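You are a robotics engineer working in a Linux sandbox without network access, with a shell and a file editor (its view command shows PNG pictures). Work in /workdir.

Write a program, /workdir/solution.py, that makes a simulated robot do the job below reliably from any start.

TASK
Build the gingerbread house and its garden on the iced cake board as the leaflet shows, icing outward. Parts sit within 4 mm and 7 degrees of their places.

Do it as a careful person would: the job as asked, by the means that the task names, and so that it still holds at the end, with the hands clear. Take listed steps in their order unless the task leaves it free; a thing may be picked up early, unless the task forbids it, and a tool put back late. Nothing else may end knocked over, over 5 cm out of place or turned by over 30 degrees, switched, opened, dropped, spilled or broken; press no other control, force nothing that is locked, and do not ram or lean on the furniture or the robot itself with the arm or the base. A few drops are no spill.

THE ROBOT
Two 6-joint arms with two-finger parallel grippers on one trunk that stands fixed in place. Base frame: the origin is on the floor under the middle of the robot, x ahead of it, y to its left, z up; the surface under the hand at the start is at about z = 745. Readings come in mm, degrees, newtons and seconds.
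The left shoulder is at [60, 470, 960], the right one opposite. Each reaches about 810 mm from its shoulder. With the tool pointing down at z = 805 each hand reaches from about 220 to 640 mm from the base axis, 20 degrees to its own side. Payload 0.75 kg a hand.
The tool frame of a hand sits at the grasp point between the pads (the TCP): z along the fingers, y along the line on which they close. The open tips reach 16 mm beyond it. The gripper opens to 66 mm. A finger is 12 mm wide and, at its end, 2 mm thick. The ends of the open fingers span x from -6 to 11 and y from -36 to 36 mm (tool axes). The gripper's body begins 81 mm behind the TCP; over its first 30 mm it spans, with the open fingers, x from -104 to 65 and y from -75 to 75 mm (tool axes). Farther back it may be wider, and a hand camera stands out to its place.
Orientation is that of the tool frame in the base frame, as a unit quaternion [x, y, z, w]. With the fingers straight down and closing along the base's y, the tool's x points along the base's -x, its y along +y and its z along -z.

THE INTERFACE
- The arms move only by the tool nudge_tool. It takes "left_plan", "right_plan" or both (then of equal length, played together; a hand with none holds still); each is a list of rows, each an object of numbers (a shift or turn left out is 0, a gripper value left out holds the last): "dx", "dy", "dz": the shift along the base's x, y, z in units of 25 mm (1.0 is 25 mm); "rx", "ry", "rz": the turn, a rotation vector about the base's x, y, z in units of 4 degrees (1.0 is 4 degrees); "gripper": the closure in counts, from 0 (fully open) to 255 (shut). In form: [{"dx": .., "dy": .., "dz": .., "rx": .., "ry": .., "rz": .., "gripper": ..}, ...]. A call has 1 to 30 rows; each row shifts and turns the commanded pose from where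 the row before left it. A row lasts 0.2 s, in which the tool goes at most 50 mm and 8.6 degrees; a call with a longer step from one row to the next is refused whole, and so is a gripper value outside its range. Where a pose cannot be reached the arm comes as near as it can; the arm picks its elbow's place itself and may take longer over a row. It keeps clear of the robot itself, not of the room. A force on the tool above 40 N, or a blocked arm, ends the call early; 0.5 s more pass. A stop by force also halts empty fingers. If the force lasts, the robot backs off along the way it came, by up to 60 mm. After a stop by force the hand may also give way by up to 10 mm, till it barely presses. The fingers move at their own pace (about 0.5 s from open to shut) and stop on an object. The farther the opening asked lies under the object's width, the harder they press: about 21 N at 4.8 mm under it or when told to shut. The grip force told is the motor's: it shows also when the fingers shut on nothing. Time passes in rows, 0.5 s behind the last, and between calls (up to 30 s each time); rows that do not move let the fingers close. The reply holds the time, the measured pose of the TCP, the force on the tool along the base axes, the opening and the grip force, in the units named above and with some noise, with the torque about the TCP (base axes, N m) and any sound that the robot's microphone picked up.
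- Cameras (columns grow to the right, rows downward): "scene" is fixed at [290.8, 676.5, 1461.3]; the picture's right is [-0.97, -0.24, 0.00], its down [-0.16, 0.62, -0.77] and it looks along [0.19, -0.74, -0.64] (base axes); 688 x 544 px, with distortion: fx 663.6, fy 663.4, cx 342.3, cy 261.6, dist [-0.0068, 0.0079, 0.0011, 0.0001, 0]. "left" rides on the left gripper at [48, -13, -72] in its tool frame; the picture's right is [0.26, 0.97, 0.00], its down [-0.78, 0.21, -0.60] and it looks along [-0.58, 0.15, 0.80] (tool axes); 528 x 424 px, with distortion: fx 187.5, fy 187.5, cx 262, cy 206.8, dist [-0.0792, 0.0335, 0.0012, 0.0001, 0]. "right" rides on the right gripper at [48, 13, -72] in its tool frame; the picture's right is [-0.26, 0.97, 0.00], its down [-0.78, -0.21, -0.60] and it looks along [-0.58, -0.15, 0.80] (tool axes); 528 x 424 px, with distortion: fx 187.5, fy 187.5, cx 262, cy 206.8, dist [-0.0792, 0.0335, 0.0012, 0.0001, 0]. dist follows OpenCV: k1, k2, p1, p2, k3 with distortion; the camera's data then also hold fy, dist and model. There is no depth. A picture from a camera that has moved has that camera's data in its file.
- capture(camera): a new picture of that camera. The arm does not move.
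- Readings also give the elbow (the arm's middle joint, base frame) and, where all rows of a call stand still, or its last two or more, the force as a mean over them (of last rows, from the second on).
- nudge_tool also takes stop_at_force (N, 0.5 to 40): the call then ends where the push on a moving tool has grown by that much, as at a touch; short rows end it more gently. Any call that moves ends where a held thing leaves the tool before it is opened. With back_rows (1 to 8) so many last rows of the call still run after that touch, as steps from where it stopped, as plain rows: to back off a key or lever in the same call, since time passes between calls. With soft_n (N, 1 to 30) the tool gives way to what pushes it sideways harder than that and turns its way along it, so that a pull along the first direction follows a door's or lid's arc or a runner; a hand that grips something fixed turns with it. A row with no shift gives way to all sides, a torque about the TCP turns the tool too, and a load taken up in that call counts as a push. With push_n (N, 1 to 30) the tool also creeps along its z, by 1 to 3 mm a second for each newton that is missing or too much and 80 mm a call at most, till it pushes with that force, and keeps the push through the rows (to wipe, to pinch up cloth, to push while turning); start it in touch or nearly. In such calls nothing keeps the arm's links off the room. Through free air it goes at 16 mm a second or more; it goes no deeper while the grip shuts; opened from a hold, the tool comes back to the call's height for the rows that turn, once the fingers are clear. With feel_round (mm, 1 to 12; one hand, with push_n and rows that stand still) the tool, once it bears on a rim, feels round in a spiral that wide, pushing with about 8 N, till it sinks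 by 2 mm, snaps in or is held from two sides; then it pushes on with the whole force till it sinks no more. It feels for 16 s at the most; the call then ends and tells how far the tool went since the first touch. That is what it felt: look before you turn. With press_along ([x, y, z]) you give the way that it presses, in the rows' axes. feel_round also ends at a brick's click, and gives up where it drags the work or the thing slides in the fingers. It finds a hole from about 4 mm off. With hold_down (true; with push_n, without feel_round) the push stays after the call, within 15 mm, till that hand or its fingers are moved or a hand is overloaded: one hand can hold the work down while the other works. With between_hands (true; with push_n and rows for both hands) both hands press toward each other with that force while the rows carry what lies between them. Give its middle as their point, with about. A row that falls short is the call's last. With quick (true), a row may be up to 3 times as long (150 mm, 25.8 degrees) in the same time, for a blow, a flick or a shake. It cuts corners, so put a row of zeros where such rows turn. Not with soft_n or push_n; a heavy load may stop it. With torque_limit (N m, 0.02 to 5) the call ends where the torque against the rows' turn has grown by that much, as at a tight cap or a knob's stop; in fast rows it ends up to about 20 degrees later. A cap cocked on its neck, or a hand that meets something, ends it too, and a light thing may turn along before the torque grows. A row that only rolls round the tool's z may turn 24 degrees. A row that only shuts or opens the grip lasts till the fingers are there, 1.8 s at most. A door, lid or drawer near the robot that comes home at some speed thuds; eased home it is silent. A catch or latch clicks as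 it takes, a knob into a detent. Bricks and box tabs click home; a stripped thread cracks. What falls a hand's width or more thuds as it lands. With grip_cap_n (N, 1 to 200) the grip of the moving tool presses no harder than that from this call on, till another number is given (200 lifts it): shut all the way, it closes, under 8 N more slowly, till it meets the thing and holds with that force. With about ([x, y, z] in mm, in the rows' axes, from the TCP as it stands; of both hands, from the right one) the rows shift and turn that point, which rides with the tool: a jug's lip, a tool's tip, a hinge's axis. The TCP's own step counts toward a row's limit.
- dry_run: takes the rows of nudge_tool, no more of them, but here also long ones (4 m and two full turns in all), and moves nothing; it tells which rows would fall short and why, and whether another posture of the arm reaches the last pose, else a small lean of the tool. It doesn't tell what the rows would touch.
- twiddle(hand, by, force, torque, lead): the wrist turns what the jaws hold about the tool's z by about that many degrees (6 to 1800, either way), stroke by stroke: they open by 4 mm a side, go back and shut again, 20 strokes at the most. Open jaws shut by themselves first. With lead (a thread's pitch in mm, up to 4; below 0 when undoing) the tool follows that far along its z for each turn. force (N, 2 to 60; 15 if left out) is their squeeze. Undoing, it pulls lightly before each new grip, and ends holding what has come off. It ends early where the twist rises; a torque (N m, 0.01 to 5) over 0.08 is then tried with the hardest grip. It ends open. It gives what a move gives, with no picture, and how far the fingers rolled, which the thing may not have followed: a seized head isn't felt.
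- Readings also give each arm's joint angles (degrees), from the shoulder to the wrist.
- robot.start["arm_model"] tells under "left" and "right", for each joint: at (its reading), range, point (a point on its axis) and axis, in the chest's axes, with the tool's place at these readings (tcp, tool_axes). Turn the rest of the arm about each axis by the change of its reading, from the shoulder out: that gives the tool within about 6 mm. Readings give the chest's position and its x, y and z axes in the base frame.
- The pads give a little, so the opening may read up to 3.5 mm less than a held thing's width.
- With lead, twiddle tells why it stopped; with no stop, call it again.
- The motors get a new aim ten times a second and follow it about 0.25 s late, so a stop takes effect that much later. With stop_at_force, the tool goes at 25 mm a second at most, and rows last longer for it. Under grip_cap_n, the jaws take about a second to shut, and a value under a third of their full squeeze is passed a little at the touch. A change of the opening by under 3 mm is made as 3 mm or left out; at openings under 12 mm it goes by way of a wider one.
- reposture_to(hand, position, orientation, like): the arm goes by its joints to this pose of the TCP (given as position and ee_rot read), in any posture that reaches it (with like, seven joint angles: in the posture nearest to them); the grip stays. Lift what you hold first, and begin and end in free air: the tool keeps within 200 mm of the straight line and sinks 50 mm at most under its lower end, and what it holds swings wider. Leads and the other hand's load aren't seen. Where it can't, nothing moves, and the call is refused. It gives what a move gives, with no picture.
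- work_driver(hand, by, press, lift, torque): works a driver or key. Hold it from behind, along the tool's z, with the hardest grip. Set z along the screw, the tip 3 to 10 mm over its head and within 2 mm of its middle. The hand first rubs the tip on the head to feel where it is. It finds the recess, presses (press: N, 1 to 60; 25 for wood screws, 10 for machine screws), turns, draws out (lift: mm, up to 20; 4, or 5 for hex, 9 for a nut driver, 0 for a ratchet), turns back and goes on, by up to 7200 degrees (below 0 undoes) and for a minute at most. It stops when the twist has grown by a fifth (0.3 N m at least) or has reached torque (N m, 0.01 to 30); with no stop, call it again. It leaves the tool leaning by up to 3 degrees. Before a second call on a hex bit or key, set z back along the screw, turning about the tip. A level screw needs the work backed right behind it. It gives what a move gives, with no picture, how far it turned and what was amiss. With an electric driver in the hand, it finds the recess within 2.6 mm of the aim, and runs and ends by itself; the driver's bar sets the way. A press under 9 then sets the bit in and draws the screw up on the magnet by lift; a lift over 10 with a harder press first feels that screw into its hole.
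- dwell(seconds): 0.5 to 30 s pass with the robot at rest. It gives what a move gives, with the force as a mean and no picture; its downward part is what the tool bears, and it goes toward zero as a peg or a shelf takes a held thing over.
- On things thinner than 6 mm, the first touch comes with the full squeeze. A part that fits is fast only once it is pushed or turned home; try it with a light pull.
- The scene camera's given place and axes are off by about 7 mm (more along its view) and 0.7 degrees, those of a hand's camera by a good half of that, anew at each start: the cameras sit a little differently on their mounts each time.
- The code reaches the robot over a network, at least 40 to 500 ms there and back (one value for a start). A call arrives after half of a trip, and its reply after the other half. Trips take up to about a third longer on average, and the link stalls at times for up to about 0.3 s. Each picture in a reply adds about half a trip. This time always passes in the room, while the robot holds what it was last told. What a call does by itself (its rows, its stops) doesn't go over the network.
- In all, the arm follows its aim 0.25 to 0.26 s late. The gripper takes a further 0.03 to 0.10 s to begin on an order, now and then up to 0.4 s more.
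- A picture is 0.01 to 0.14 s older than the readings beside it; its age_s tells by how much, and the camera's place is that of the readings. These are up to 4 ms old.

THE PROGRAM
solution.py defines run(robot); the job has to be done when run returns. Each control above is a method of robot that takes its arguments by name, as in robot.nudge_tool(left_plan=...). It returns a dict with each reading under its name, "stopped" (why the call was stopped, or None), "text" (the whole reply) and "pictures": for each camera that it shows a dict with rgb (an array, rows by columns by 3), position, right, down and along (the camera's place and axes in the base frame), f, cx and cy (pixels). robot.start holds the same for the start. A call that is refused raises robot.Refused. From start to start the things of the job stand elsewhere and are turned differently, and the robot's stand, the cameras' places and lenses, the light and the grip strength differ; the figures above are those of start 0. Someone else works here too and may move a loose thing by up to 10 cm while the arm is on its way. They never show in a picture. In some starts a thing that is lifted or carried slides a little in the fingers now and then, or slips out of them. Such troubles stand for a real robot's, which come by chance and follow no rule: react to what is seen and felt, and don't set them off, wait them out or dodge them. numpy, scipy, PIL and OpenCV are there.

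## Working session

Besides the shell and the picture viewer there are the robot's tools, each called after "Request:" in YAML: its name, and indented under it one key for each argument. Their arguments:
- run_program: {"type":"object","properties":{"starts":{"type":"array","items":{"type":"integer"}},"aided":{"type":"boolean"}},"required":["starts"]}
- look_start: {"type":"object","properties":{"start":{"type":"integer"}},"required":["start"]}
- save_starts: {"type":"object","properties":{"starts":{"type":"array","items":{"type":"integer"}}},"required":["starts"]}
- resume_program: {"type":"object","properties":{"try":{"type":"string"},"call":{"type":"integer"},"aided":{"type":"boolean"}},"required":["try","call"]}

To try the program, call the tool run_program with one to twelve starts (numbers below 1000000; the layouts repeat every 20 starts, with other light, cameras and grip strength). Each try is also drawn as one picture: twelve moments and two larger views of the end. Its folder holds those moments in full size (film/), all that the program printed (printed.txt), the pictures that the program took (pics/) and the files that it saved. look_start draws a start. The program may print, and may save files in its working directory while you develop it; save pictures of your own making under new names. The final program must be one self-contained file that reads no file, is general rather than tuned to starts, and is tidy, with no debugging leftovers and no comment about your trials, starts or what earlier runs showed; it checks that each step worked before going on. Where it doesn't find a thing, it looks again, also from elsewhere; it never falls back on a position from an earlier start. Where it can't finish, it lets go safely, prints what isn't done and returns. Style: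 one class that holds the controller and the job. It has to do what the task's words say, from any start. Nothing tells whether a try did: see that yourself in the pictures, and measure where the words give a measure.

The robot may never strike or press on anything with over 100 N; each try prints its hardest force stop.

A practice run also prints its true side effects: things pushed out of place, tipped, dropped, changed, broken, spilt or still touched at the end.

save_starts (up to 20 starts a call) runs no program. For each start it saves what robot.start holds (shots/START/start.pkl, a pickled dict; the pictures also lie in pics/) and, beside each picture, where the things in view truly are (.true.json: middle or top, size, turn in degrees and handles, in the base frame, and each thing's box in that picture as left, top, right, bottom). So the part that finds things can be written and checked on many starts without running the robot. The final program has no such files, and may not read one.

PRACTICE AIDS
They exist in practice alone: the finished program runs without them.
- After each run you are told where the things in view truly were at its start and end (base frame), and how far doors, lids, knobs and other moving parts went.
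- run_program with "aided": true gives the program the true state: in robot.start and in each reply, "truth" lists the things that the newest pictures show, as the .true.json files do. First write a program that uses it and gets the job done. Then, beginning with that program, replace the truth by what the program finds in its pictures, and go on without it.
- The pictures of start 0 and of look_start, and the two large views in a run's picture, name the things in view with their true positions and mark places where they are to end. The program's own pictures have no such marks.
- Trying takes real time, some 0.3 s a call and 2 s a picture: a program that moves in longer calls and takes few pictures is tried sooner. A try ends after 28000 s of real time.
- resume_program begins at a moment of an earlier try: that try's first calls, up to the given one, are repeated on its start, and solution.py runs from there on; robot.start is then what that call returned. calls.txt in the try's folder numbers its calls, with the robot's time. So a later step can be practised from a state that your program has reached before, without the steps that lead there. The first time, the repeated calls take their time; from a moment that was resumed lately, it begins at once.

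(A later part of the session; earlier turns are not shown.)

```bash
cd /workdir && for f in build.py hooks.py boot.py exp.py fake.py vw.py dev.py t12.py; do echo "#### $f"; cat $f; done
```

```text
#### build.py
import glob,sys
def source(extra=()): return ''.join(open(f).read() for f in sorted(glob.glob('/workdir/src/*.py'))+list(extra))
if __name__=='__main__':
    s=source(sys.argv[1:]); compile(s,'solution.py','exec'); open('/workdir/solution.py','w').write(s); print(len(s.splitlines()),'lines')
#### hooks.py
# ======== development hooks (never in the final file)
import pickle, time, traceback
np.set_printoptions(precision=1,suppress=True,linewidth=190)
LOG=open('log.txt','w'); VIEWS=[]; CLOCK=[0.0]; DEPTH=[0]
def log(*a): print('%6.1f'%CLOCK[0]+' '*DEPTH[0],*a,file=LOG,flush=True)
class Spy:
    def __init__(s,r): s.r=r; s.start=r.start; s.Refused=r.Refused; s.n=0; s.truth=r.start.get('truth')
    def __getattr__(s,name):
        def call(**k):
            o=getattr(s.r,name)(**k); s.n+=1; CLOCK[0]=o.get('time_s',CLOCK[0]); s.truth=o.get('truth')
            if o.get('stopped'): log('STOPPED',o['stopped'])
            for l in o['text'].split('\n'):
                if not l.startswith(('time_s','left','right','chest','taken')): log('TEXT',l[:300])
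            s.last=o if 'time_s' in o else getattr(s,'last',None)
            return o
        return call
def brief(x):
    if isinstance(x,Record): return getattr(x,'name',None) or getattr(x,'hand','?')
    if isinstance(x,list): return '['+','.join(brief(y) for y in x[:3])+']'
    if isinstance(x,np.ndarray): return str(x[:3,3]) if x.shape==(4,4) else ''
    return '%.3g'%x if isinstance(x,float) else str(x)[:12]
def trace(name):
    f=getattr(Builder,name)
    def g(self,*a,**k):
        log(f'#{self.robot.n}',name,*[brief(x) for x in a]); DEPTH[0]+=1; t=time.process_time()
        try: return f(self,*a,**k)
        finally:
            DEPTH[0]-=1
            if time.process_time()-t>2 and name in('plan','watch','travel','survey'): log('(%s took %.1fs cpu)'%(name,time.process_time()-t))
    setattr(Builder,name,g)
_glide=Builder.glide
def glide(self,arm,T,pace=8.0,**k):
    d=apart(world(arm.tool),T)[0]; _glide(self,arm,T,pace,**k); W=world(arm.tool)
    log('glide %s %.1f miss'%(arm.hand[0],d),W[:3,3]-T[:3,3],'%.1fdeg'%(apart(W,T)[1]/DEG),'F',arm.force.round(),'gap',arm.gap)
Builder.glide=glide
_gap=Builder.set_gap
def set_gap(self,arm,gap,cap=200): _gap(self,arm,gap,cap); log('gap',arm.hand[0],gap,'->',arm.gap,'grip',self.robot.last[arm.hand+'_grasp_force'])
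Builder.set_gap=set_gap
_examine=Builder.examine
def examine(self,view,bodies):
    before=[inv(world(view.frame))@world(b) for b in bodies]; r=_examine(self,view,bodies); s=[]
    for b,T,v in zip(bodies,before,r):
        if b.sighting[1]>=10: s.append('%s %d/%d%s %.1f'%(b.name[:9],*b.sighting,'' if v else '!',np.linalg.norm(apply(inv(view.T)@world(b),b.form.middle)-apply(T,b.form.middle))))
    cam=next((h for h,a in self.arms.items() if a.camera is view.frame),'scene')
    log('V%d'%len(VIEWS),cam[0],'; '.join(s))
    VIEWS.append(dict(jpg=cv2.imencode('.png',view.rgb.astype('uint8'))[1],K=view.K,dist=view.dist,T=view.T,cam=cam,truth=self.robot.truth,call=self.robot.n,
        bodies=[(b.name,world(b)) for b in self.bodies],arms={h:(world(a.tool),a.gap,true_angles(a,a.q)) for h,a in self.arms.items()}))
    with open('views.pkl','ab') as f: pickle.dump(VIEWS[-1],f)
    VIEWS[-1]=None
    b=bodies[0]
    if getattr(b,'goal',None) is not None:
        e=offset(b.goal,inv(world(self.board))@world(b)); log('   off place',e[:3],e[3:]/DEG,'doubt %.1f'%doubt(self.belief,b,self.board,b.kind.keys))
    return r
Builder.examine=examine
_put=Builder.put
def put(self,part,option,*a,**k): part.goal=option.place; return _put(self,part,option,*a,**k)
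Builder.put=put
_plan=Builder.plan
def plan(self,*a,**k):
    p=_plan(self,*a,**k)
    log('PLAN',' '.join('%s@%s tilt %.0f depth %.0f'%(o.hand[0],apply(o.G,PINCH).round(),np.arccos(-(getattr(o,'T',np.eye(4))@o.G)[2,2])/DEG,o.depth) for o in p),'cost %.1f'%p[-1].cost); return p
Builder.plan=plan
for n in 'install plan pick hand_over put watch travel retire survey'.split():
    if hasattr(Builder,n): trace(n)
#### boot.py
LAYOUTS={(506, -51): {'s': 0, 'B': [[0.998, 0.07, 0.0, 506.0], [-0.07, 0.998, 0.0, -51.0], [0.0, 0.0, 1.0, 758.0]], 'parts': [('wall', [[0.208, 0.978, 0.0, 429.0], [-0.978, 0.208, 0.0, 231.0], [0.0, 0.0, 1.0, 753.0]]), ('wall', [[0.208, 0.978, 0.0, 480.0], [-0.978, 0.208, 0.0, 242.0], [0.0, 0.0, 1.0, 753.0]]), ('door gable', [[0.208, 0.978, 0.0, 531.0], [-0.978, 0.208, 0.0, 252.0], [0.0, 0.0, 1.0, 753.0]]), ('window gable', [[0.208, 0.978, 0.0, 582.0], [-0.978, 0.208, 0.0, 263.0], [0.0, 0.0, 1.0, 753.0]]), ('roof', [[0.208, 0.978, 0.0, 632.0], [-0.978, 0.208, 0.0, 274.0], [0.0, 0.0, 1.0, 753.0]]), ('roof', [[0.208, 0.978, 0.0, 683.0], [-0.978, 0.208, 0.0, 285.0], [0.0, 0.0, 1.0, 753.0]]), ('green tree', [[0.174, 0.985, 0.0, 485.0], [-0.985, 0.174, 0.0, -318.0], [0.0, 0.0, 1.0, 753.0]]), ('green tree', [[0.174, 0.985, 0.0, 534.0], [-0.985, 0.174, 0.0, -309.0], [0.0, 0.0, 1.0, 753.0]]), ('white tree', [[0.174, 0.985, 0.0, 584.0], [-0.985, 0.174, 0.0, -300.0], [0.0, 0.0, 1.0, 753.0]]), ('white tree', [[0.174, 0.985, 0.0, 633.0], [-0.985, 0.174, 0.0, -292.0], [0.0, 0.0, 1.0, 753.0]]), ('stick', [[0.0, 0.0, -1.0, 564.0], [-1.0, 0.0, -0.0, -395.0], [0.0, 1.0, 0.0, 768.0]]), ('lollipop', [[-0.985, 0.03, -0.171, 360.58], [-0.174, -0.171, 0.97, -492.603], [0.0, 0.985, 0.174, 756.473]]), ('lollipop', [[-0.99, -0.024, 0.137, 422.741], [0.139, -0.172, 0.975, -554.496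], [0.0, 0.985, 0.174, 756.473]]), ('red gumdrop', [[0.809, -0.588, 0.0, 350.0], [0.588, 0.809, 0.0, -268.0], [0.0, 0.0, 1.0, 745.0]]), ('yellow gumdrop', [[-0.545, -0.839, 0.0, 314.0], [0.839, -0.545, 0.0, -418.0], [0.0, 0.0, 1.0, 745.0]])], 'racks': [[[0.208, 0.978, 0.0, 556.159], [-0.978, 0.208, 0.0, 258.029], [0.0, 0.0, 1.0, 745.0]], [[0.174, 0.985, 0.0, 558.861], [-0.985, 0.174, 0.0, -304.976], [0.0, 0.0, 1.0, 745.0]], [[0.0, 1.0, 0.0, 512.5], [-1.0, 0.0, -0.0, -420.0], [0.0, 0.0, 1.0, 745.0]], [[0.0, 1.0, 0.0, 683.156], [-1.0, 0.0, 0.0, -91.0], [0.0, 0.0, 1.0, 745.0]]]}, (452, 55): {'s': 1, 'B': [[-1.0, 0.0, 0.0, 452.0], [-0.0, -1.0, 0.0, 55.0], [0.0, 0.0, 1.0, 758.0]], 'parts': [('wall', [[0.0, 1.0, 0.0, 387.0], [-1.0, 0.0, 0.0, 367.0], [0.0, 0.0, 1.0, 753.0]]), ('wall', [[0.0, 1.0, 0.0, 439.0], [-1.0, 0.0, 0.0, 367.0], [0.0, 0.0, 1.0, 753.0]]), ('door gable', [[0.0, 1.0, 0.0, 491.0], [-1.0, 0.0, 0.0, 367.0], [0.0, 0.0, 1.0, 753.0]]), ('window gable', [[0.0, 1.0, 0.0, 543.0], [-1.0, 0.0, 0.0, 368.0], [0.0, 0.0, 1.0, 753.0]]), ('roof', [[0.0, 1.0, 0.0, 595.0], [-1.0, 0.0, 0.0, 368.0], [0.0, 0.0, 1.0, 753.0]]), ('roof', [[0.0, 1.0, 0.0, 647.0], [-1.0, 0.0, 0.0, 368.0], [0.0, 0.0, 1.0, 753.0]]), ('green tree', [[-0.035, 0.999, 0.0, 393.0], [-0.999, -0.035, 0.0, -194.0], [0.0, 0.0, 1.0, 753.0]]), ('green tree', [[-0.035, 0.999, 0.0, 443.0], [-0.999, -0.035, 0.0, -195.0], [0.0, 0.0, 1.0, 753.0]]), ('white tree', [[-0.035, 0.999, 0.0, 493.0], [-0.999, -0.035, 0.0, -197.0], [0.0, 0.0, 1.0, 753.0]]), ('white tree', [[-0.035, 0.999, 0.0, 543.0], [-0.999, -0.035, 0.0, -199.0], [0.0, 0.0, 1.0, 753.0]]), ('stick', [[0.035, 0.0, -0.999, 508.0], [-0.999, 0.0, -0.035, -296.0], [0.0, 1.0, 0.0, 768.0]]), ('lollipop', [[0.616, -0.15, 0.774, 310.471], [0.788, 0.117, -0.604, -144.087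], [0.0, 0.982, 0.191, 756.816]]), ('lollipop', [[0.225, -0.186, 0.956, 655.129], [0.974, 0.043, -0.221, -204.416], [0.0, 0.982, 0.191, 756.816]]), ('red gumdrop', [[0.545, -0.839, 0.0, 619.0], [0.839, 0.545, 0.0, -388.0], [0.0, 0.0, 1.0, 745.0]]), ('yellow gumdrop', [[-0.225, -0.974, 0.0, 302.0], [0.974, -0.225, 0.0, -336.0], [0.0, 0.0, 1.0, 745.0]])], 'racks': [[[0.0, 1.0, 0.0, 517.0], [-1.0, 0.0, 0.0, 367.0], [0.0, 0.0, 1.0, 745.0]], [[-0.035, 0.999, 0.0, 467.954], [-0.999, -0.035, 0.0, -196.617], [0.0, 0.0, 1.0, 745.0]], [[0.035, 0.999, -0.0, 457.404], [-0.999, 0.035, 0.0, -322.782], [0.0, 0.0, 1.0, 745.0]], [[0.0, 1.0, 0.0, 650.0], [-1.0, 0.0, 0.0, 15.0], [0.0, 0.0, 1.0, 745.0]]]}, (513, -57): {'s': 2, 'B': [[-0.156, 0.988, 0.0, 513.0], [-0.988, -0.156, 0.0, -57.0], [0.0, 0.0, 1.0, 758.0]], 'parts': [('wall', [[-0.122, 0.993, 0.0, 430.0], [-0.993, -0.122, 0.0, 278.0], [0.0, 0.0, 1.0, 753.0]]), ('wall', [[-0.122, 0.993, 0.0, 482.0], [-0.993, -0.122, 0.0, 271.0], [0.0, 0.0, 1.0, 753.0]]), ('door gable', [[-0.122, 0.993, 0.0, 533.0], [-0.993, -0.122, 0.0, 265.0], [0.0, 0.0, 1.0, 753.0]]), ('window gable', [[-0.122, 0.993, 0.0, 585.0], [-0.993, -0.122, 0.0, 259.0], [0.0, 0.0, 1.0, 753.0]]), ('roof', [[-0.122, 0.993, 0.0, 637.0], [-0.993, -0.122, 0.0, 252.0], [0.0, 0.0, 1.0, 753.0]]), ('roof', [[-0.122, 0.993, 0.0, 688.0], [-0.993, -0.122, 0.0, 246.0], [0.0, 0.0, 1.0, 753.0]]), ('green tree', [[0.017, 1.0, 0.0, 362.0], [-1.0, 0.017, 0.0, -292.0], [0.0, 0.0, 1.0, 753.0]]), ('green tree', [[0.017, 1.0, 0.0, 412.0], [-1.0, 0.017, 0.0, -291.0], [0.0, 0.0, 1.0, 753.0]]), ('white tree', [[0.017, 1.0, 0.0, 462.0], [-1.0, 0.017, 0.0, -290.0], [0.0, 0.0, 1.0, 753.0]]), ('white tree', [[0.017, 1.0, 0.0, 512.0], [-1.0, 0.017, 0.0, -289.0], [0.0, 0.0, 1.0, 753.0]]), ('stick', [[0.191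, 0.0, -0.982, 540.0], [-0.982, 0.0, -0.191, -381.0], [0.0, 1.0, 0.0, 768.0]]), ('lollipop', [[0.97, -0.042, 0.238, 322.765], [0.242, 0.168, -0.956, -405.111], [0.0, 0.985, 0.174, 756.473]]), ('lollipop', [[0.995, 0.02, -0.103, 639.948], [-0.105, 0.19, -0.976, -290.525], [0.0, 0.982, 0.191, 756.816]]), ('red gumdrop', [[-0.999, 0.052, 0.0, 313.0], [-0.052, -0.999, 0.0, -229.0], [0.0, 0.0, 1.0, 745.0]]), ('yellow gumdrop', [[0.292, -0.956, 0.0, 582.0], [0.956, 0.292, 0.0, -533.0], [0.0, 0.0, 1.0, 745.0]])], 'racks': [[[-0.122, 0.993, 0.0, 559.031], [-0.993, -0.122, 0.0, 262.157], [0.0, 0.0, 1.0, 745.0]], [[0.017, 1.0, 0.0, 436.989], [-1.0, 0.017, 0.0, -290.691], [0.0, 0.0, 1.0, 745.0]], [[0.191, 0.982, 0.0, 494.216], [-0.982, 0.191, 0.0, -415.367], [0.0, 0.0, 1.0, 745.0]], [[0.0, 1.0, 0.0, 658.918], [-1.0, 0.0, 0.0, -97.0], [0.0, 0.0, 1.0, 745.0]]]}, (488, -112): {'s': 3, 'B': [[0.0, 1.0, 0.0, 488.0], [-1.0, 0.0, 0.0, -112.0], [0.0, 0.0, 1.0, 758.0]], 'parts': [('wall', [[-0.139, 0.99, 0.0, 303.0], [-0.99, -0.139, 0.0, 237.0], [0.0, 0.0, 1.0, 753.0]]), ('wall', [[-0.139, 0.99, 0.0, 354.0], [-0.99, -0.139, 0.0, 230.0], [0.0, 0.0, 1.0, 753.0]]), ('door gable', [[-0.139, 0.99, 0.0, 405.0], [-0.99, -0.139, 0.0, 222.0], [0.0, 0.0, 1.0, 753.0]]), ('window gable', [[-0.139, 0.99, 0.0, 457.0], [-0.99, -0.139, 0.0, 215.0], [0.0, 0.0, 1.0, 753.0]]), ('roof', [[-0.139, 0.99, 0.0, 508.0], [-0.99, -0.139, 0.0, 207.0], [0.0, 0.0, 1.0, 753.0]]), ('roof', [[-0.139, 0.99, 0.0, 560.0], [-0.99, -0.139, 0.0, 200.0], [0.0, 0.0, 1.0, 753.0]]), ('green tree', [[0.105, 0.995, 0.0, 397.0], [-0.995, 0.105, 0.0, -371.0], [0.0, 0.0, 1.0, 753.0]]), ('green tree', [[0.105, 0.995, 0.0, 447.0], [-0.995, 0.105, 0.0, -366.0], [0.0, 0.0, 1.0, 753.0]]), ('white tree', [[0.105, 0.995, 0.0, 497.0], [-0.995, 0.105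, 0.0, -361.0], [0.0, 0.0, 1.0, 753.0]]), ('white tree', [[0.105, 0.995, 0.0, 546.0], [-0.995, 0.105, 0.0, -356.0], [0.0, 0.0, 1.0, 753.0]]), ('stick', [[0.0, 0.0, -1.0, 514.0], [-1.0, 0.0, -0.0, -445.0], [0.0, 1.0, 0.0, 768.0]]), ('lollipop', [[0.982, -0.036, 0.187, 396.746], [0.191, 0.187, -0.964, -594.272], [0.0, 0.982, 0.191, 756.816]]), ('lollipop', [[-0.982, -0.036, 0.187, 695.746], [0.191, -0.187, 0.964, -252.728], [0.0, 0.982, 0.191, 756.816]]), ('red gumdrop', [[0.052, 0.999, 0.0, 308.0], [-0.999, 0.052, 0.0, -324.0], [0.0, 0.0, 1.0, 745.0]]), ('yellow gumdrop', [[0.656, 0.755, 0.0, 298.0], [-0.755, 0.656, 0.0, -439.0], [0.0, 0.0, 1.0, 745.0]])], 'racks': [[[-0.139, 0.99, 0.0, 431.735], [-0.99, -0.139, 0.0, 218.907], [0.0, 0.0, 1.0, 745.0]], [[0.105, 0.995, 0.0, 471.589], [-0.995, 0.105, 0.0, -363.16], [0.0, 0.0, 1.0, 745.0]], [[0.0, 1.0, 0.0, 462.5], [-1.0, 0.0, -0.0, -470.0], [0.0, 0.0, 1.0, 745.0]], [[0.0, 1.0, 0.0, 650.0], [-1.0, 0.0, 0.0, -152.0], [0.0, 0.0, 1.0, 745.0]]]}, (448, 34): {'s': 4, 'B': [[0.07, -0.998, 0.0, 448.0], [0.998, 0.07, 0.0, 34.0], [0.0, 0.0, 1.0, 758.0]], 'parts': [('wall', [[-0.07, 0.998, 0.0, 317.0], [-0.998, -0.07, 0.0, 299.0], [0.0, 0.0, 1.0, 753.0]]), ('wall', [[-0.07, 0.998, 0.0, 368.0], [-0.998, -0.07, 0.0, 296.0], [0.0, 0.0, 1.0, 753.0]]), ('door gable', [[-0.07, 0.998, 0.0, 420.0], [-0.998, -0.07, 0.0, 292.0], [0.0, 0.0, 1.0, 753.0]]), ('window gable', [[-0.07, 0.998, 0.0, 472.0], [-0.998, -0.07, 0.0, 289.0], [0.0, 0.0, 1.0, 753.0]]), ('roof', [[-0.07, 0.998, 0.0, 524.0], [-0.998, -0.07, 0.0, 285.0], [0.0, 0.0, 1.0, 753.0]]), ('roof', [[-0.07, 0.998, 0.0, 576.0], [-0.998, -0.07, 0.0, 282.0], [0.0, 0.0, 1.0, 753.0]]), ('green tree', [[0.105, 0.995, 0.0, 455.0], [-0.995, 0.105, 0.0, -252.0], [0.0, 0.0, 1.0, 753.0]]), ('green tree',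 [[0.105, 0.995, 0.0, 504.0], [-0.995, 0.105, 0.0, -247.0], [0.0, 0.0, 1.0, 753.0]]), ('white tree', [[0.105, 0.995, 0.0, 554.0], [-0.995, 0.105, 0.0, -242.0], [0.0, 0.0, 1.0, 753.0]]), ('white tree', [[0.105, 0.995, 0.0, 604.0], [-0.995, 0.105, 0.0, -237.0], [0.0, 0.0, 1.0, 753.0]]), ('stick', [[-0.259, 0.0, -0.966, 612.0], [-0.966, -0.0, 0.259, -370.0], [0.0, 1.0, 0.0, 768.0]]), ('lollipop', [[-0.469, 0.168, -0.867, 299.665], [-0.883, -0.09, 0.461, -496.783], [0.0, 0.982, 0.191, 756.816]]), ('lollipop', [[-0.407, -0.174, 0.897, 355.935], [0.914, -0.078, 0.399, -290.015], [0.0, 0.982, 0.191, 756.816]]), ('red gumdrop', [[-0.839, -0.545, 0.0, 275.0], [0.545, -0.839, 0.0, -362.0], [0.0, 0.0, 1.0, 745.0]]), ('yellow gumdrop', [[0.087, 0.996, 0.0, 448.0], [-0.996, 0.087, 0.0, -167.0], [0.0, 0.0, 1.0, 745.0]])], 'racks': [[[-0.07, 0.998, 0.0, 446.683], [-0.998, -0.07, 0.0, 289.932], [0.0, 0.0, 1.0, 745.0]], [[0.105, 0.995, 0.0, 529.589], [-0.995, 0.105, 0.0, -244.16], [0.0, 0.0, 1.0, 745.0]], [[-0.259, 0.966, 0.0, 555.784], [-0.966, -0.259, -0.0, -380.819], [0.0, 0.0, 1.0, 745.0]], [[0.0, 1.0, 0.0, 650.0], [-1.0, 0.0, 0.0, -6.0], [0.0, 0.0, 1.0, 745.0]]]}, (452, 86): {'s': 5, 'B': [[-0.974, 0.225, 0.0, 452.0], [-0.225, -0.974, 0.0, 86.0], [0.0, 0.0, 1.0, 758.0]], 'parts': [('wall', [[0.105, 0.995, 0.0, 338.0], [-0.995, 0.105, 0.0, 312.0], [0.0, 0.0, 1.0, 753.0]]), ('wall', [[0.105, 0.995, 0.0, 390.0], [-0.995, 0.105, 0.0, 317.0], [0.0, 0.0, 1.0, 753.0]]), ('door gable', [[0.105, 0.995, 0.0, 442.0], [-0.995, 0.105, 0.0, 322.0], [0.0, 0.0, 1.0, 753.0]]), ('window gable', [[0.105, 0.995, 0.0, 493.0], [-0.995, 0.105, 0.0, 327.0], [0.0, 0.0, 1.0, 753.0]]), ('roof', [[0.105, 0.995, 0.0, 545.0], [-0.995, 0.105, 0.0, 332.0], [0.0, 0.0, 1.0, 753.0]]), ('roof', [[0.105, 0.995, 0.0, 597.0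], [-0.995, 0.105, 0.0, 337.0], [0.0, 0.0, 1.0, 753.0]]), ('green tree', [[0.375, 0.927, 0.0, 448.0], [-0.927, 0.375, 0.0, -212.0], [0.0, 0.0, 1.0, 753.0]]), ('green tree', [[0.375, 0.927, 0.0, 495.0], [-0.927, 0.375, 0.0, -194.0], [0.0, 0.0, 1.0, 753.0]]), ('white tree', [[0.375, 0.927, 0.0, 541.0], [-0.927, 0.375, 0.0, -175.0], [0.0, 0.0, 1.0, 753.0]]), ('white tree', [[0.375, 0.927, 0.0, 588.0], [-0.927, 0.375, 0.0, -157.0], [0.0, 0.0, 1.0, 753.0]]), ('stick', [[0.087, 0.0, -0.996, 457.0], [-0.996, 0.0, -0.087, -315.0], [0.0, 1.0, 0.0, 768.0]]), ('loll< truncated 28290 characters >.0, 1.0, 0.0, 650.0], [-1.0, 0.0, 0.0, -10.0], [0.0, 0.0, 1.0, 745.0]]]}}
def boot(self):
    "aided stand-in for the finder"
    t=[t for t in self.robot.start['truth'] if t['name']=='iced cake board'][0]; L=LAYOUTS[tuple(map(int,t['centre'][:2]))]
    def M(a): T=np.r_[a,[[0,0,0,1]]]; return pose(T[:3,3],Rotation.from_matrix(T[:3,:3]).as_matrix())
    def add(name,T,sigma,form,colour,parent=None,**k):
        b=new_frame(self.belief,T if parent is None else inv(world(parent))@T,sigma,parent,name=name,form=form,colour=colour,**k); self.bodies.append(b); return b
    self.board=add('board',M(L['B']),six([2,2,1],[0,0,1]),BOARD,'icing'); H={}
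    for (n,(form,items)),T in zip(HOLDERS.items(),L['racks']):
        r=add(n,M(T),six([2,2,.3],[0,0,1]),form,'wood')
        for k,_ in items: H[k]=r
    add('leaflet',M(L['racks'][3]),six(0,0),LEAFLET,'white')
    for n,T in L['parts']:
        k=KINDS[n]; add(n,M(T),six([1,.5,.3],[1,.2,.3]) if n in H else six([1,1,1],[1,1,0]),k.form,k.colour,H.get(n),kind=k)
    return L['s']
#### exp.py
def run(robot):
    b=Builder(Spy(robot)); s=boot(b); D=[]; rng=np.random.default_rng(s); pts=np.array([[40,0,45.],[-40,0,45.]])
    def go(a,aim):
        T=forward(a.hand,aim); a.aim=aim
        return b.note(b.robot.reposture_to(hand=a.hand,position=T[:3,3].tolist(),orientation=Rotation.from_matrix(T[:3,:3]).as_quat().tolist()))
    def step(a,T,tag,free):
        W=gauge(world(a.tool),pts,Z); q0=a.q; dq=fine_step(a,T,W); band=a.band.copy()
        sense=np.sign(dq)*(np.abs(dq)>.025*DEG); q=q0+dq*abs(sense); mid,half=friction_band(a,q)
        go(a,q-mid+half*sense); learn_band(a,q0,a.q-q,sense*(np.abs(dq)>.05*DEG))
        if free: go(a,a.q-friction_band(a,q)[0])
        e=apply(world(a.tool),pts)-apply(T,pts)
        D.append(dict(tag=tag,hand=a.hand,q0=q0,dq=dq,q=a.q,band=band,e=e,free=free,n=np.linalg.norm(W@offset(world(a.tool),T)))); return D[-1]['n']
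    try:
        if s==9:
            a=b.arms['right']; b.retire(b.other(a)); b.travel(a,DEG*np.array([40,35,62,10,70,20])); base=a.q-friction_band(a,a.q)[0]
            for mode in ('rep','nudge'):
              for j,amp in ((1,.02),(1,.1),(1,.5),(1,1.),(1,1.6),(0,.5),(5,.6),(5,.1),(4,.6),(2,.7)):
                for i in range(8):
                    aim=base+np.eye(6)[j]*amp*DEG*(-1)**i
                    if mode=='rep': o=go(a,aim)
                    else: b.send(a,[aim]); o=b.robot.last
                    D.append(((mode,j,amp),o['time_s'],(a.q-base)/DEG,o['right_contact_force']))
        else:
          for hand in HANDS:
            a=b.arms[hand]; b.retire(b.other(a)); k=0
            while k<6:
                tilt=rng.uniform(0,60)*DEG; az=rng.uniform(-1.3,1.3)+(-.8 if hand=='left' else .8)
                T=pose(rng.uniform((380,-100,880),(540,100,900)),rot(Z*az)@rot(Y*(np.pi-tilt))@rot(Z*rng.uniform(-3,3)))
                if strain(a,T)>2 or slack(carried_solids(a,angles_for(a,T)),b.obstacles(a),40)<40: continue
                k+=1; free=k%3==0; b.travel(a,angles_for(a,T))
                for r in range(2):
                    T=shifted(T,rng.normal(0,2,3))
                    for i in range(5):
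                        if step(a,T,i,free)<.7: break
                    for i in range(2): T=shifted(T,-Z*3); step(a,T,10+i,free)
    except Exception: log(traceback.format_exc())
    pickle.dump(D,open('D.pkl','wb'))
#### fake.py
"""kinematic stand-in for the robot: catches programming errors only"""
import pickle,sys,os,numpy as np
os.makedirs('/tmp/fake',exist_ok=True); os.chdir('/tmp/fake')
exec(compile(open('/workdir/solution.py').read(),'/workdir/solution.py','exec'))
import json
class Fake:
    class Refused(Exception): pass
    def __init__(s,n):
        s.start=pickle.load(open(f'/workdir/shots/{n}/start.pkl','rb')); s.start['truth']=json.load(open(f'/workdir/shots/{n}/pics/000_scene.true.json'))['things']
        s.T={h:forward(h,read_angles(h,s.start)) for h in HANDS}; s.gap={h:66 for h in HANDS}; s.t=0
        s.M={h:inv(s.T[h])@camera_pose(s.start['pictures'][h]) for h in HANDS}
    def reply(s):
        o=dict(stopped=None,text='time_s',time_s=s.t,pictures={})
        for h in HANDS:
            q=inverse(h,s.T[h]); T,P,_=chain(h,q)
            o.update({h+'_joint angles':np.insert(q/DEG*JOINT_SIGN[h],2,0),h+'_position':T[:3,3],h+'_elbow':P[2],h+'_ee_rot':Rotation.from_matrix(T[:3,:3]).as_quat(),h+'_finger_gap':s.gap[h],h+'_contact_force':[0,0,0],h+'_grasp_force':0})
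        return o
    def reposture_to(s,hand,position,orientation): s.T[hand]=pose(position,Rotation.from_quat(orientation).as_matrix()); return s.reply()
    def nudge_tool(s,**k):
        for h in HANDS:
            for r in k.get(h+'_plan',[]):
                T=s.T[h]; s.T[h]=pose(T[:3,3]+25*np.array([r['d'+a] for a in 'xyz']),rot(4*DEG*np.array([r['r'+a] for a in 'xyz']))@T[:3,:3]); s.t+=.2
                if 'gripper' in r: s.gap[h]=65.9-.2555*r['gripper'] if r['gripper']<255 else s.gap[h]-PLAY
        s.t+=.7; return s.reply()
    def capture(s,camera):
        p=dict(s.start['pictures'][camera])
        if camera!='scene': T=s.T[camera]@s.M[camera]; p.update(position=T[:3,3],right=T[:3,0],down=T[:3,1],along=T[:3,2])
        return dict(text='taken',pictures={camera:p})
def ex(self,view,bodies):
    view.T=world(view.frame); G=[e for e in (visible_edges(view,b,self.scene(),7) for b in bodies) if len(e.uv)>2]
    if G:
        for e in G: e.found,e.merit=e.uv,np.ones(len(e.uv))
        B=self.belief; J=np.concatenate([relative_sensitivity(B,e.body,view.frame) for e in G]); H=block_diag(*[edge_equations(view,e,1.5)[0] for e in G]); PJ=B.P@J.T
        B.P=B.P-PJ@np.linalg.solve(H@J@PJ+np.eye(len(H)),H)@PJ.T
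    for b in bodies: b.sighting=(sum(len(e.uv) for e in G if e.body is b),)*2
    return [True]*len(bodies)
_examine=ex
def friction_band(arm,q): return np.zeros(6),np.zeros(6)
run(Fake(int(sys.argv[1])))
#### vw.py
"usage: vw.py run idx... -> v/o.png with belief overlays"
from dev import *
FORMS={'board':BOARD,'leaflet':LEAFLET,**{n:f for n,(f,_) in HOLDERS.items()},**{n:k.form for n,k in KINDS.items()}}
def load(run):
    V=[]
    with open(f'/workdir/runs/{run}/views.pkl','rb') as f:
        while 1:
            try: V.append(pickle.load(f))
            except EOFError: return V
def toview(d):
    rgb=cv2.imdecode(d['jpg'],1).astype('float32'); return Record(rgb=rgb,tones=tone(cv2.GaussianBlur(rgb,(0,0),.7)),maps={},K=d['K'],dist=d['dist'],T=d['T'],cam=d['cam'])
def scene_of(d):
    b=new_belief(); B=[new_frame(b,T,six(0,0),name=n,form=FORMS[n],colour=KINDS[n].colour if n in KINDS else 'icing' if n=='board' else 'wood') for n,T in d['bodies']]
    S=[solid(x.form,x.T,x.colour,x) for x in B]
    for h,(T,gap,q) in d['arms'].items(): S+=hand_solids(h,T,gap)+arm_solids(h,q)
    return B,S
def overlay(d,focus=None,size=130,s=3):
    v=toview(d); B,S=scene_of(d); im=cv2.resize(v.rgb[...,::-1].astype('uint8'),None,fx=s,fy=s,interpolation=cv2.INTER_CUBIC)
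    for b in B:
        if b.name=='leaflet': continue
        e=visible_edges(v,b,S)
        if len(e.uv)<3: continue
        measure_edges(v,e,2.5); good=(e.merit>.2)&(np.abs(misses(v,e)[0])<1.3)
        for u,g in zip(e.uv,good): cv2.circle(im,tuple(map(int,(u+.5)*s)),1,(255,255,0) if g else (255,0,255),-1)
    if focus:
        c=[b for b in B if b.name.startswith(focus.rstrip('12'))][-1 if focus[-1]=='2' else 0]; u=project(v,apply(c.T,c.form.middle))[0]
        x,y=[int(np.clip(u[k]-size,0,v.rgb.shape[1-k]-2*size)*s) for k in(0,1)]; im=im[y:y+2*size*s,x:x+2*size*s]
    return im
if __name__=='__main__':
    ims=[]; cache={}; run=None; focus=None; size=100; cols=3
    for a in sys.argv[1:]:
        if '_start' in a: run=a; V=load(a)
        elif a[0]=='@': focus=a[1:] or None
        elif a[0]=='s': size=int(a[1:])
        elif a[0]=='c': cols=int(a[1:])
        else: im=overlay(V[int(a)],focus,size); im=cv2.resize(im,None,fx=1500/cols/im.shape[1],fy=1500/cols/im.shape[1],interpolation=cv2.INTER_AREA); cv2.putText(im,a,(5,20),0,.6,(0,255,255),2); ims.append(im)
    mont(ims,'/workdir/v/o.png',cols)
#### dev.py
import glob, pickle, json, os, sys
from build import source
open('/workdir/_all.py','w').write(source()); exec(compile(source(),'/workdir/_all.py','exec'),globals())
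np.set_printoptions(precision=2,suppress=True,linewidth=190)
def draw(view,bodies,s=2,col=(0,255,255),pts=None):
    "bodies: list of (form,T)"
    im=cv2.resize(view.rgb[...,::-1].clip(0,255).astype('uint8'),None,fx=s,fy=s,interpolation=cv2.INTER_CUBIC)
    for form,T in bodies:
        e=apply(inv(T),view.T[:3,3]); rows,_=outline(form,e)
        for a,b,_ in rows:
            n=int(np.linalg.norm(b-a)/1.0)+2; P=apply(T,np.linspace(a,b,n)); d=P-view.T[:3,3]; L=np.linalg.norm(d,axis=1); d/=L[:,None]
            ok=np.ones(n,bool)
            for f2,T2 in bodies: ok&=cast(f2,apply(inv(T2),view.T[:3,3]),d@T2[:3,:3])>L-3
            uv=project(view,P); ok&=inside(view,uv,0)
            for u in ((uv[ok]+.5)*s-.5).round().astype(int): im[min(u[1],im.shape[0]-1),min(u[0],im.shape[1]-1)]=col
    if pts is not None:
        for u in ((pts+.5)*s-.5).round().astype(int): cv2.circle(im,tuple(map(int,u)),1,(255,0,0),-1)
    return im
def shots(run,cam=None):
    "list of (view, reply-with-readings, tag) from an exploration log"
    out=[]; last=None
    for t,o in pickle.load(open(f'/workdir/runs/{run}/log.pkl','rb')):
        if 'time_s' in o: last=o
        for c,p in o['pictures'].items():
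            if cam in(None,c): v=make_view(p); v.cam=c; v.read=last; v.tag=t; v.truth=o.get('truth'); out.append(v)
    return out
from mont import mont
def offline(run,start):
    "calibrates from an exploration log; gives Record with belief, arms, board, views"
    o=pickle.load(open(f'/workdir/shots/{start}/start.pkl','rb')); V=shots(run); b=new_belief(); W=Record(belief=b,arms={},views=V,M={},start=o,bodies=[],gap={h:66 for h in HANDS})
    t=json.load(open(f'/workdir/shots/{start}/pics/000_scene.true.json'))['things']; W.truth={}
    for x in t+[x for v in V for x in (v.truth or [])]: 
        if not any(np.linalg.norm(np.subtract(y['centre'],x['centre']))<3 for y in W.truth.setdefault(x['name'],[])): W.truth[x['name']].append(x)
    t=W.truth['iced cake board'][0]
    W.board=new_frame(b,flat(*t['centre'][:2],t['yaw']*DEG,758),six([.3,.3,1],[0,0,.3]),form=BOARD,colour='icing'); W.bodies.append(W.board)
    for h in HANDS:
        v=make_view(o['pictures'][h]); q=read_angles(h,o); W.M[h]=inv(forward(h,q))@v.T; a=W.arms[h]=new_arm(b,h,q,W.M[h]); v.frame=a.camera
        F=[new_frame(b,pose((0,s*o[h+'_finger_gap']/2,0)),six(0,0),a.tool,colour='finger',form=FINGERS[s]) for s in(-1,1)]
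        g=fit(b,v,F,lambda:[],(8,4,2.5),(9,6,4,2.5,1.5))
    def scene(): 
        S=[solid(x.form,world(x),x.colour,x) for x in W.bodies]
        for h,a in W.arms.items(): S+=hand_solids(h,world(a.tool),W.gap[h])+arm_solids(h,true_angles(a,a.q))
        return S
    def setup(v):
        for h,a in W.arms.items():
            q=read_angles(h,v.read); W.gap[h]=v.read[h+'_finger_gap']
            if h==v.cam:
                if not hasattr(v,'given'): v.given=v.T
                q=inverse(h,v.given@inv(W.M[h])); v.frame=a.camera
            set_angles(b,a,q)
        v.T=world(v.frame)
    W.scene=scene; W.setup=setup
    for v in V:
        if v.cam=='scene': continue
        setup(v); kept=snapshot(b); d=doubt(b,W.board,v.frame)
        g=fit(b,v,[W.board],scene,(8,4,2.5),(7,5,3.5,2.5,1.5) if d>3 else ()); n,m=support(g); v.sup=(round(d,1),n,m)
        if n<30 or n<.5*m: restore(b,kept)
    return W
#### t12.py
from dev import *
import time
NAME={'gingerbread wall':'wall','door gable':'door gable','window gable':'window gable','gingerbread roof panel':'roof','green tree cookie':'green tree','white tree cookie':'white tree','peppermint stick':'stick','lollipop':'lollipop','red gumdrop':'red gumdrop','yellow gumdrop':'yellow gumdrop','green gumdrop':'green gumdrop'}
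def truth_pose(k,t):
    c=np.array(t['centre'],float); y=t['yaw']*DEG
    if k=='stick': return flat(c[0],c[1],y,c[2])@UPRIGHT
    if k=='lollipop': return flat(c[0],c[1],y,c[2])@pose(R=rot(X*t['tilt']*DEG))@pose(Z*20)
    return flat(c[0],c[1],y,745 if 'gum' in k else 753)
def layout(s):
    d={}
    for c in('scene','left','right'):
        for t in json.load(open(f'/workdir/shots/{s}/pics/000_{c}.true.json'))['things']: d.setdefault(t['name'],{})[tuple(t['centre'])]=t
    b=list(d['iced cake board'].values())[0]; B=flat(*b['centre'][:2],b['yaw']*DEG,758)
    parts=[Record(name=k,T=truth_pose(k,t)) for n,k in NAME.items() for _,t in sorted(d.get(n,{}).items())]
    fixed=[solid(BOARD,B)]
    for hn,(form,items) in HOLDERS.items():
        p=[p for p in parts if p.name==items[0][0]][0]; fixed.append(solid(form,p.T@inv(items[0][1])))
    far=max(apply(B,BOARD.balls[:,:3])[:,0].max()+15,650); fixed.append(solid(LEAFLET,flat(far,B[1,3]-40,-90*DEG)))
    return B,parts,fixed
def tilt(o,T): return np.arccos(-(T@o.G)[2,2])/DEG
if __name__=='__main__':
  for s in map(int,sys.argv[1:]):
    B,parts,fixed=layout(s); rng=np.random.default_rng(0); arms={h:Record(hand=h,errors=np.zeros(12)) for h in HANDS}; out=[]; t0=time.time(); done=set()
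    if not any(p.name=='green gumdrop' for p in parts): parts.append(Record(name='green gumdrop',T=flat(270,-560,0)))
    for name,places in STEPS:
        kind=KINDS[name]
        for place in sorted(places,key=lambda P:-min(np.linalg.norm((B@P)[:3,3]-SHOULDER[h]) for h in HANDS)):
            p=[p for p in parts if p.name==name and id(p) not in done][0]; done.add(id(p))
            things=crowd(fixed+[solid(KINDS[x.name].form,x.T) for x in parts if x is not p]); g=sample_grasps(kind,rng); way=(B@place)[:3,:3]@kind.way
            T=shifted(B@place,way*kind.drop)
            take={h:make_offer(arms[h],kind,g,p.T[None],Z,32) for h in HANDS}; give={h:make_offer(arms[h],kind,g,T@symmetries(kind),way,kind.clear+12) for h in HANDS}
            plans=[direct_options(take[h],give[h],things) for h in HANDS]; plans=[x for x in plans if x]; nt=ng=''; tk=gv=[]
            if not plans or min(x[-1].cost for x in plans)>5.5:
                tk=sum((free_options(take[h],things) for h in HANDS),[]); gv=sum((free_options(give[h],things) for h in HANDS),[]); nt,ng=len(tk),len(gv)
                r=relay_options(arms,kind,tk,gv,things,rng) if name[-4:] not in('drop','ipop') else None
                if r: plans.append(r)
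            if plans:
                c=min(plans,key=lambda x:x[-1].cost); hs=''.join(o.hand[0] for o in c) if hasattr(c[-1],'meeting') else c[0].hand[0]
                out.append('%s:%s%.0f/%.0f'%(name[:2],hs.upper(),c[-1].cost,tilt(c[-1],c[-1].T)))
            elif gv and name[-4:] in('drop','ipop'):
                o=min(gv,key=lambda o:o.cost); out.append('%s:t%d%s%.0f/%.0f'%(name[:2],nt,o.hand[0],o.cost,tilt(o,o.T)))
            else: out.append(f'{name[:2]}:FAIL({nt},{ng})')
            p.T=B@place
    print(s,'%.0fs'%(time.time()-t0),' '.join(out),flush=True)
```

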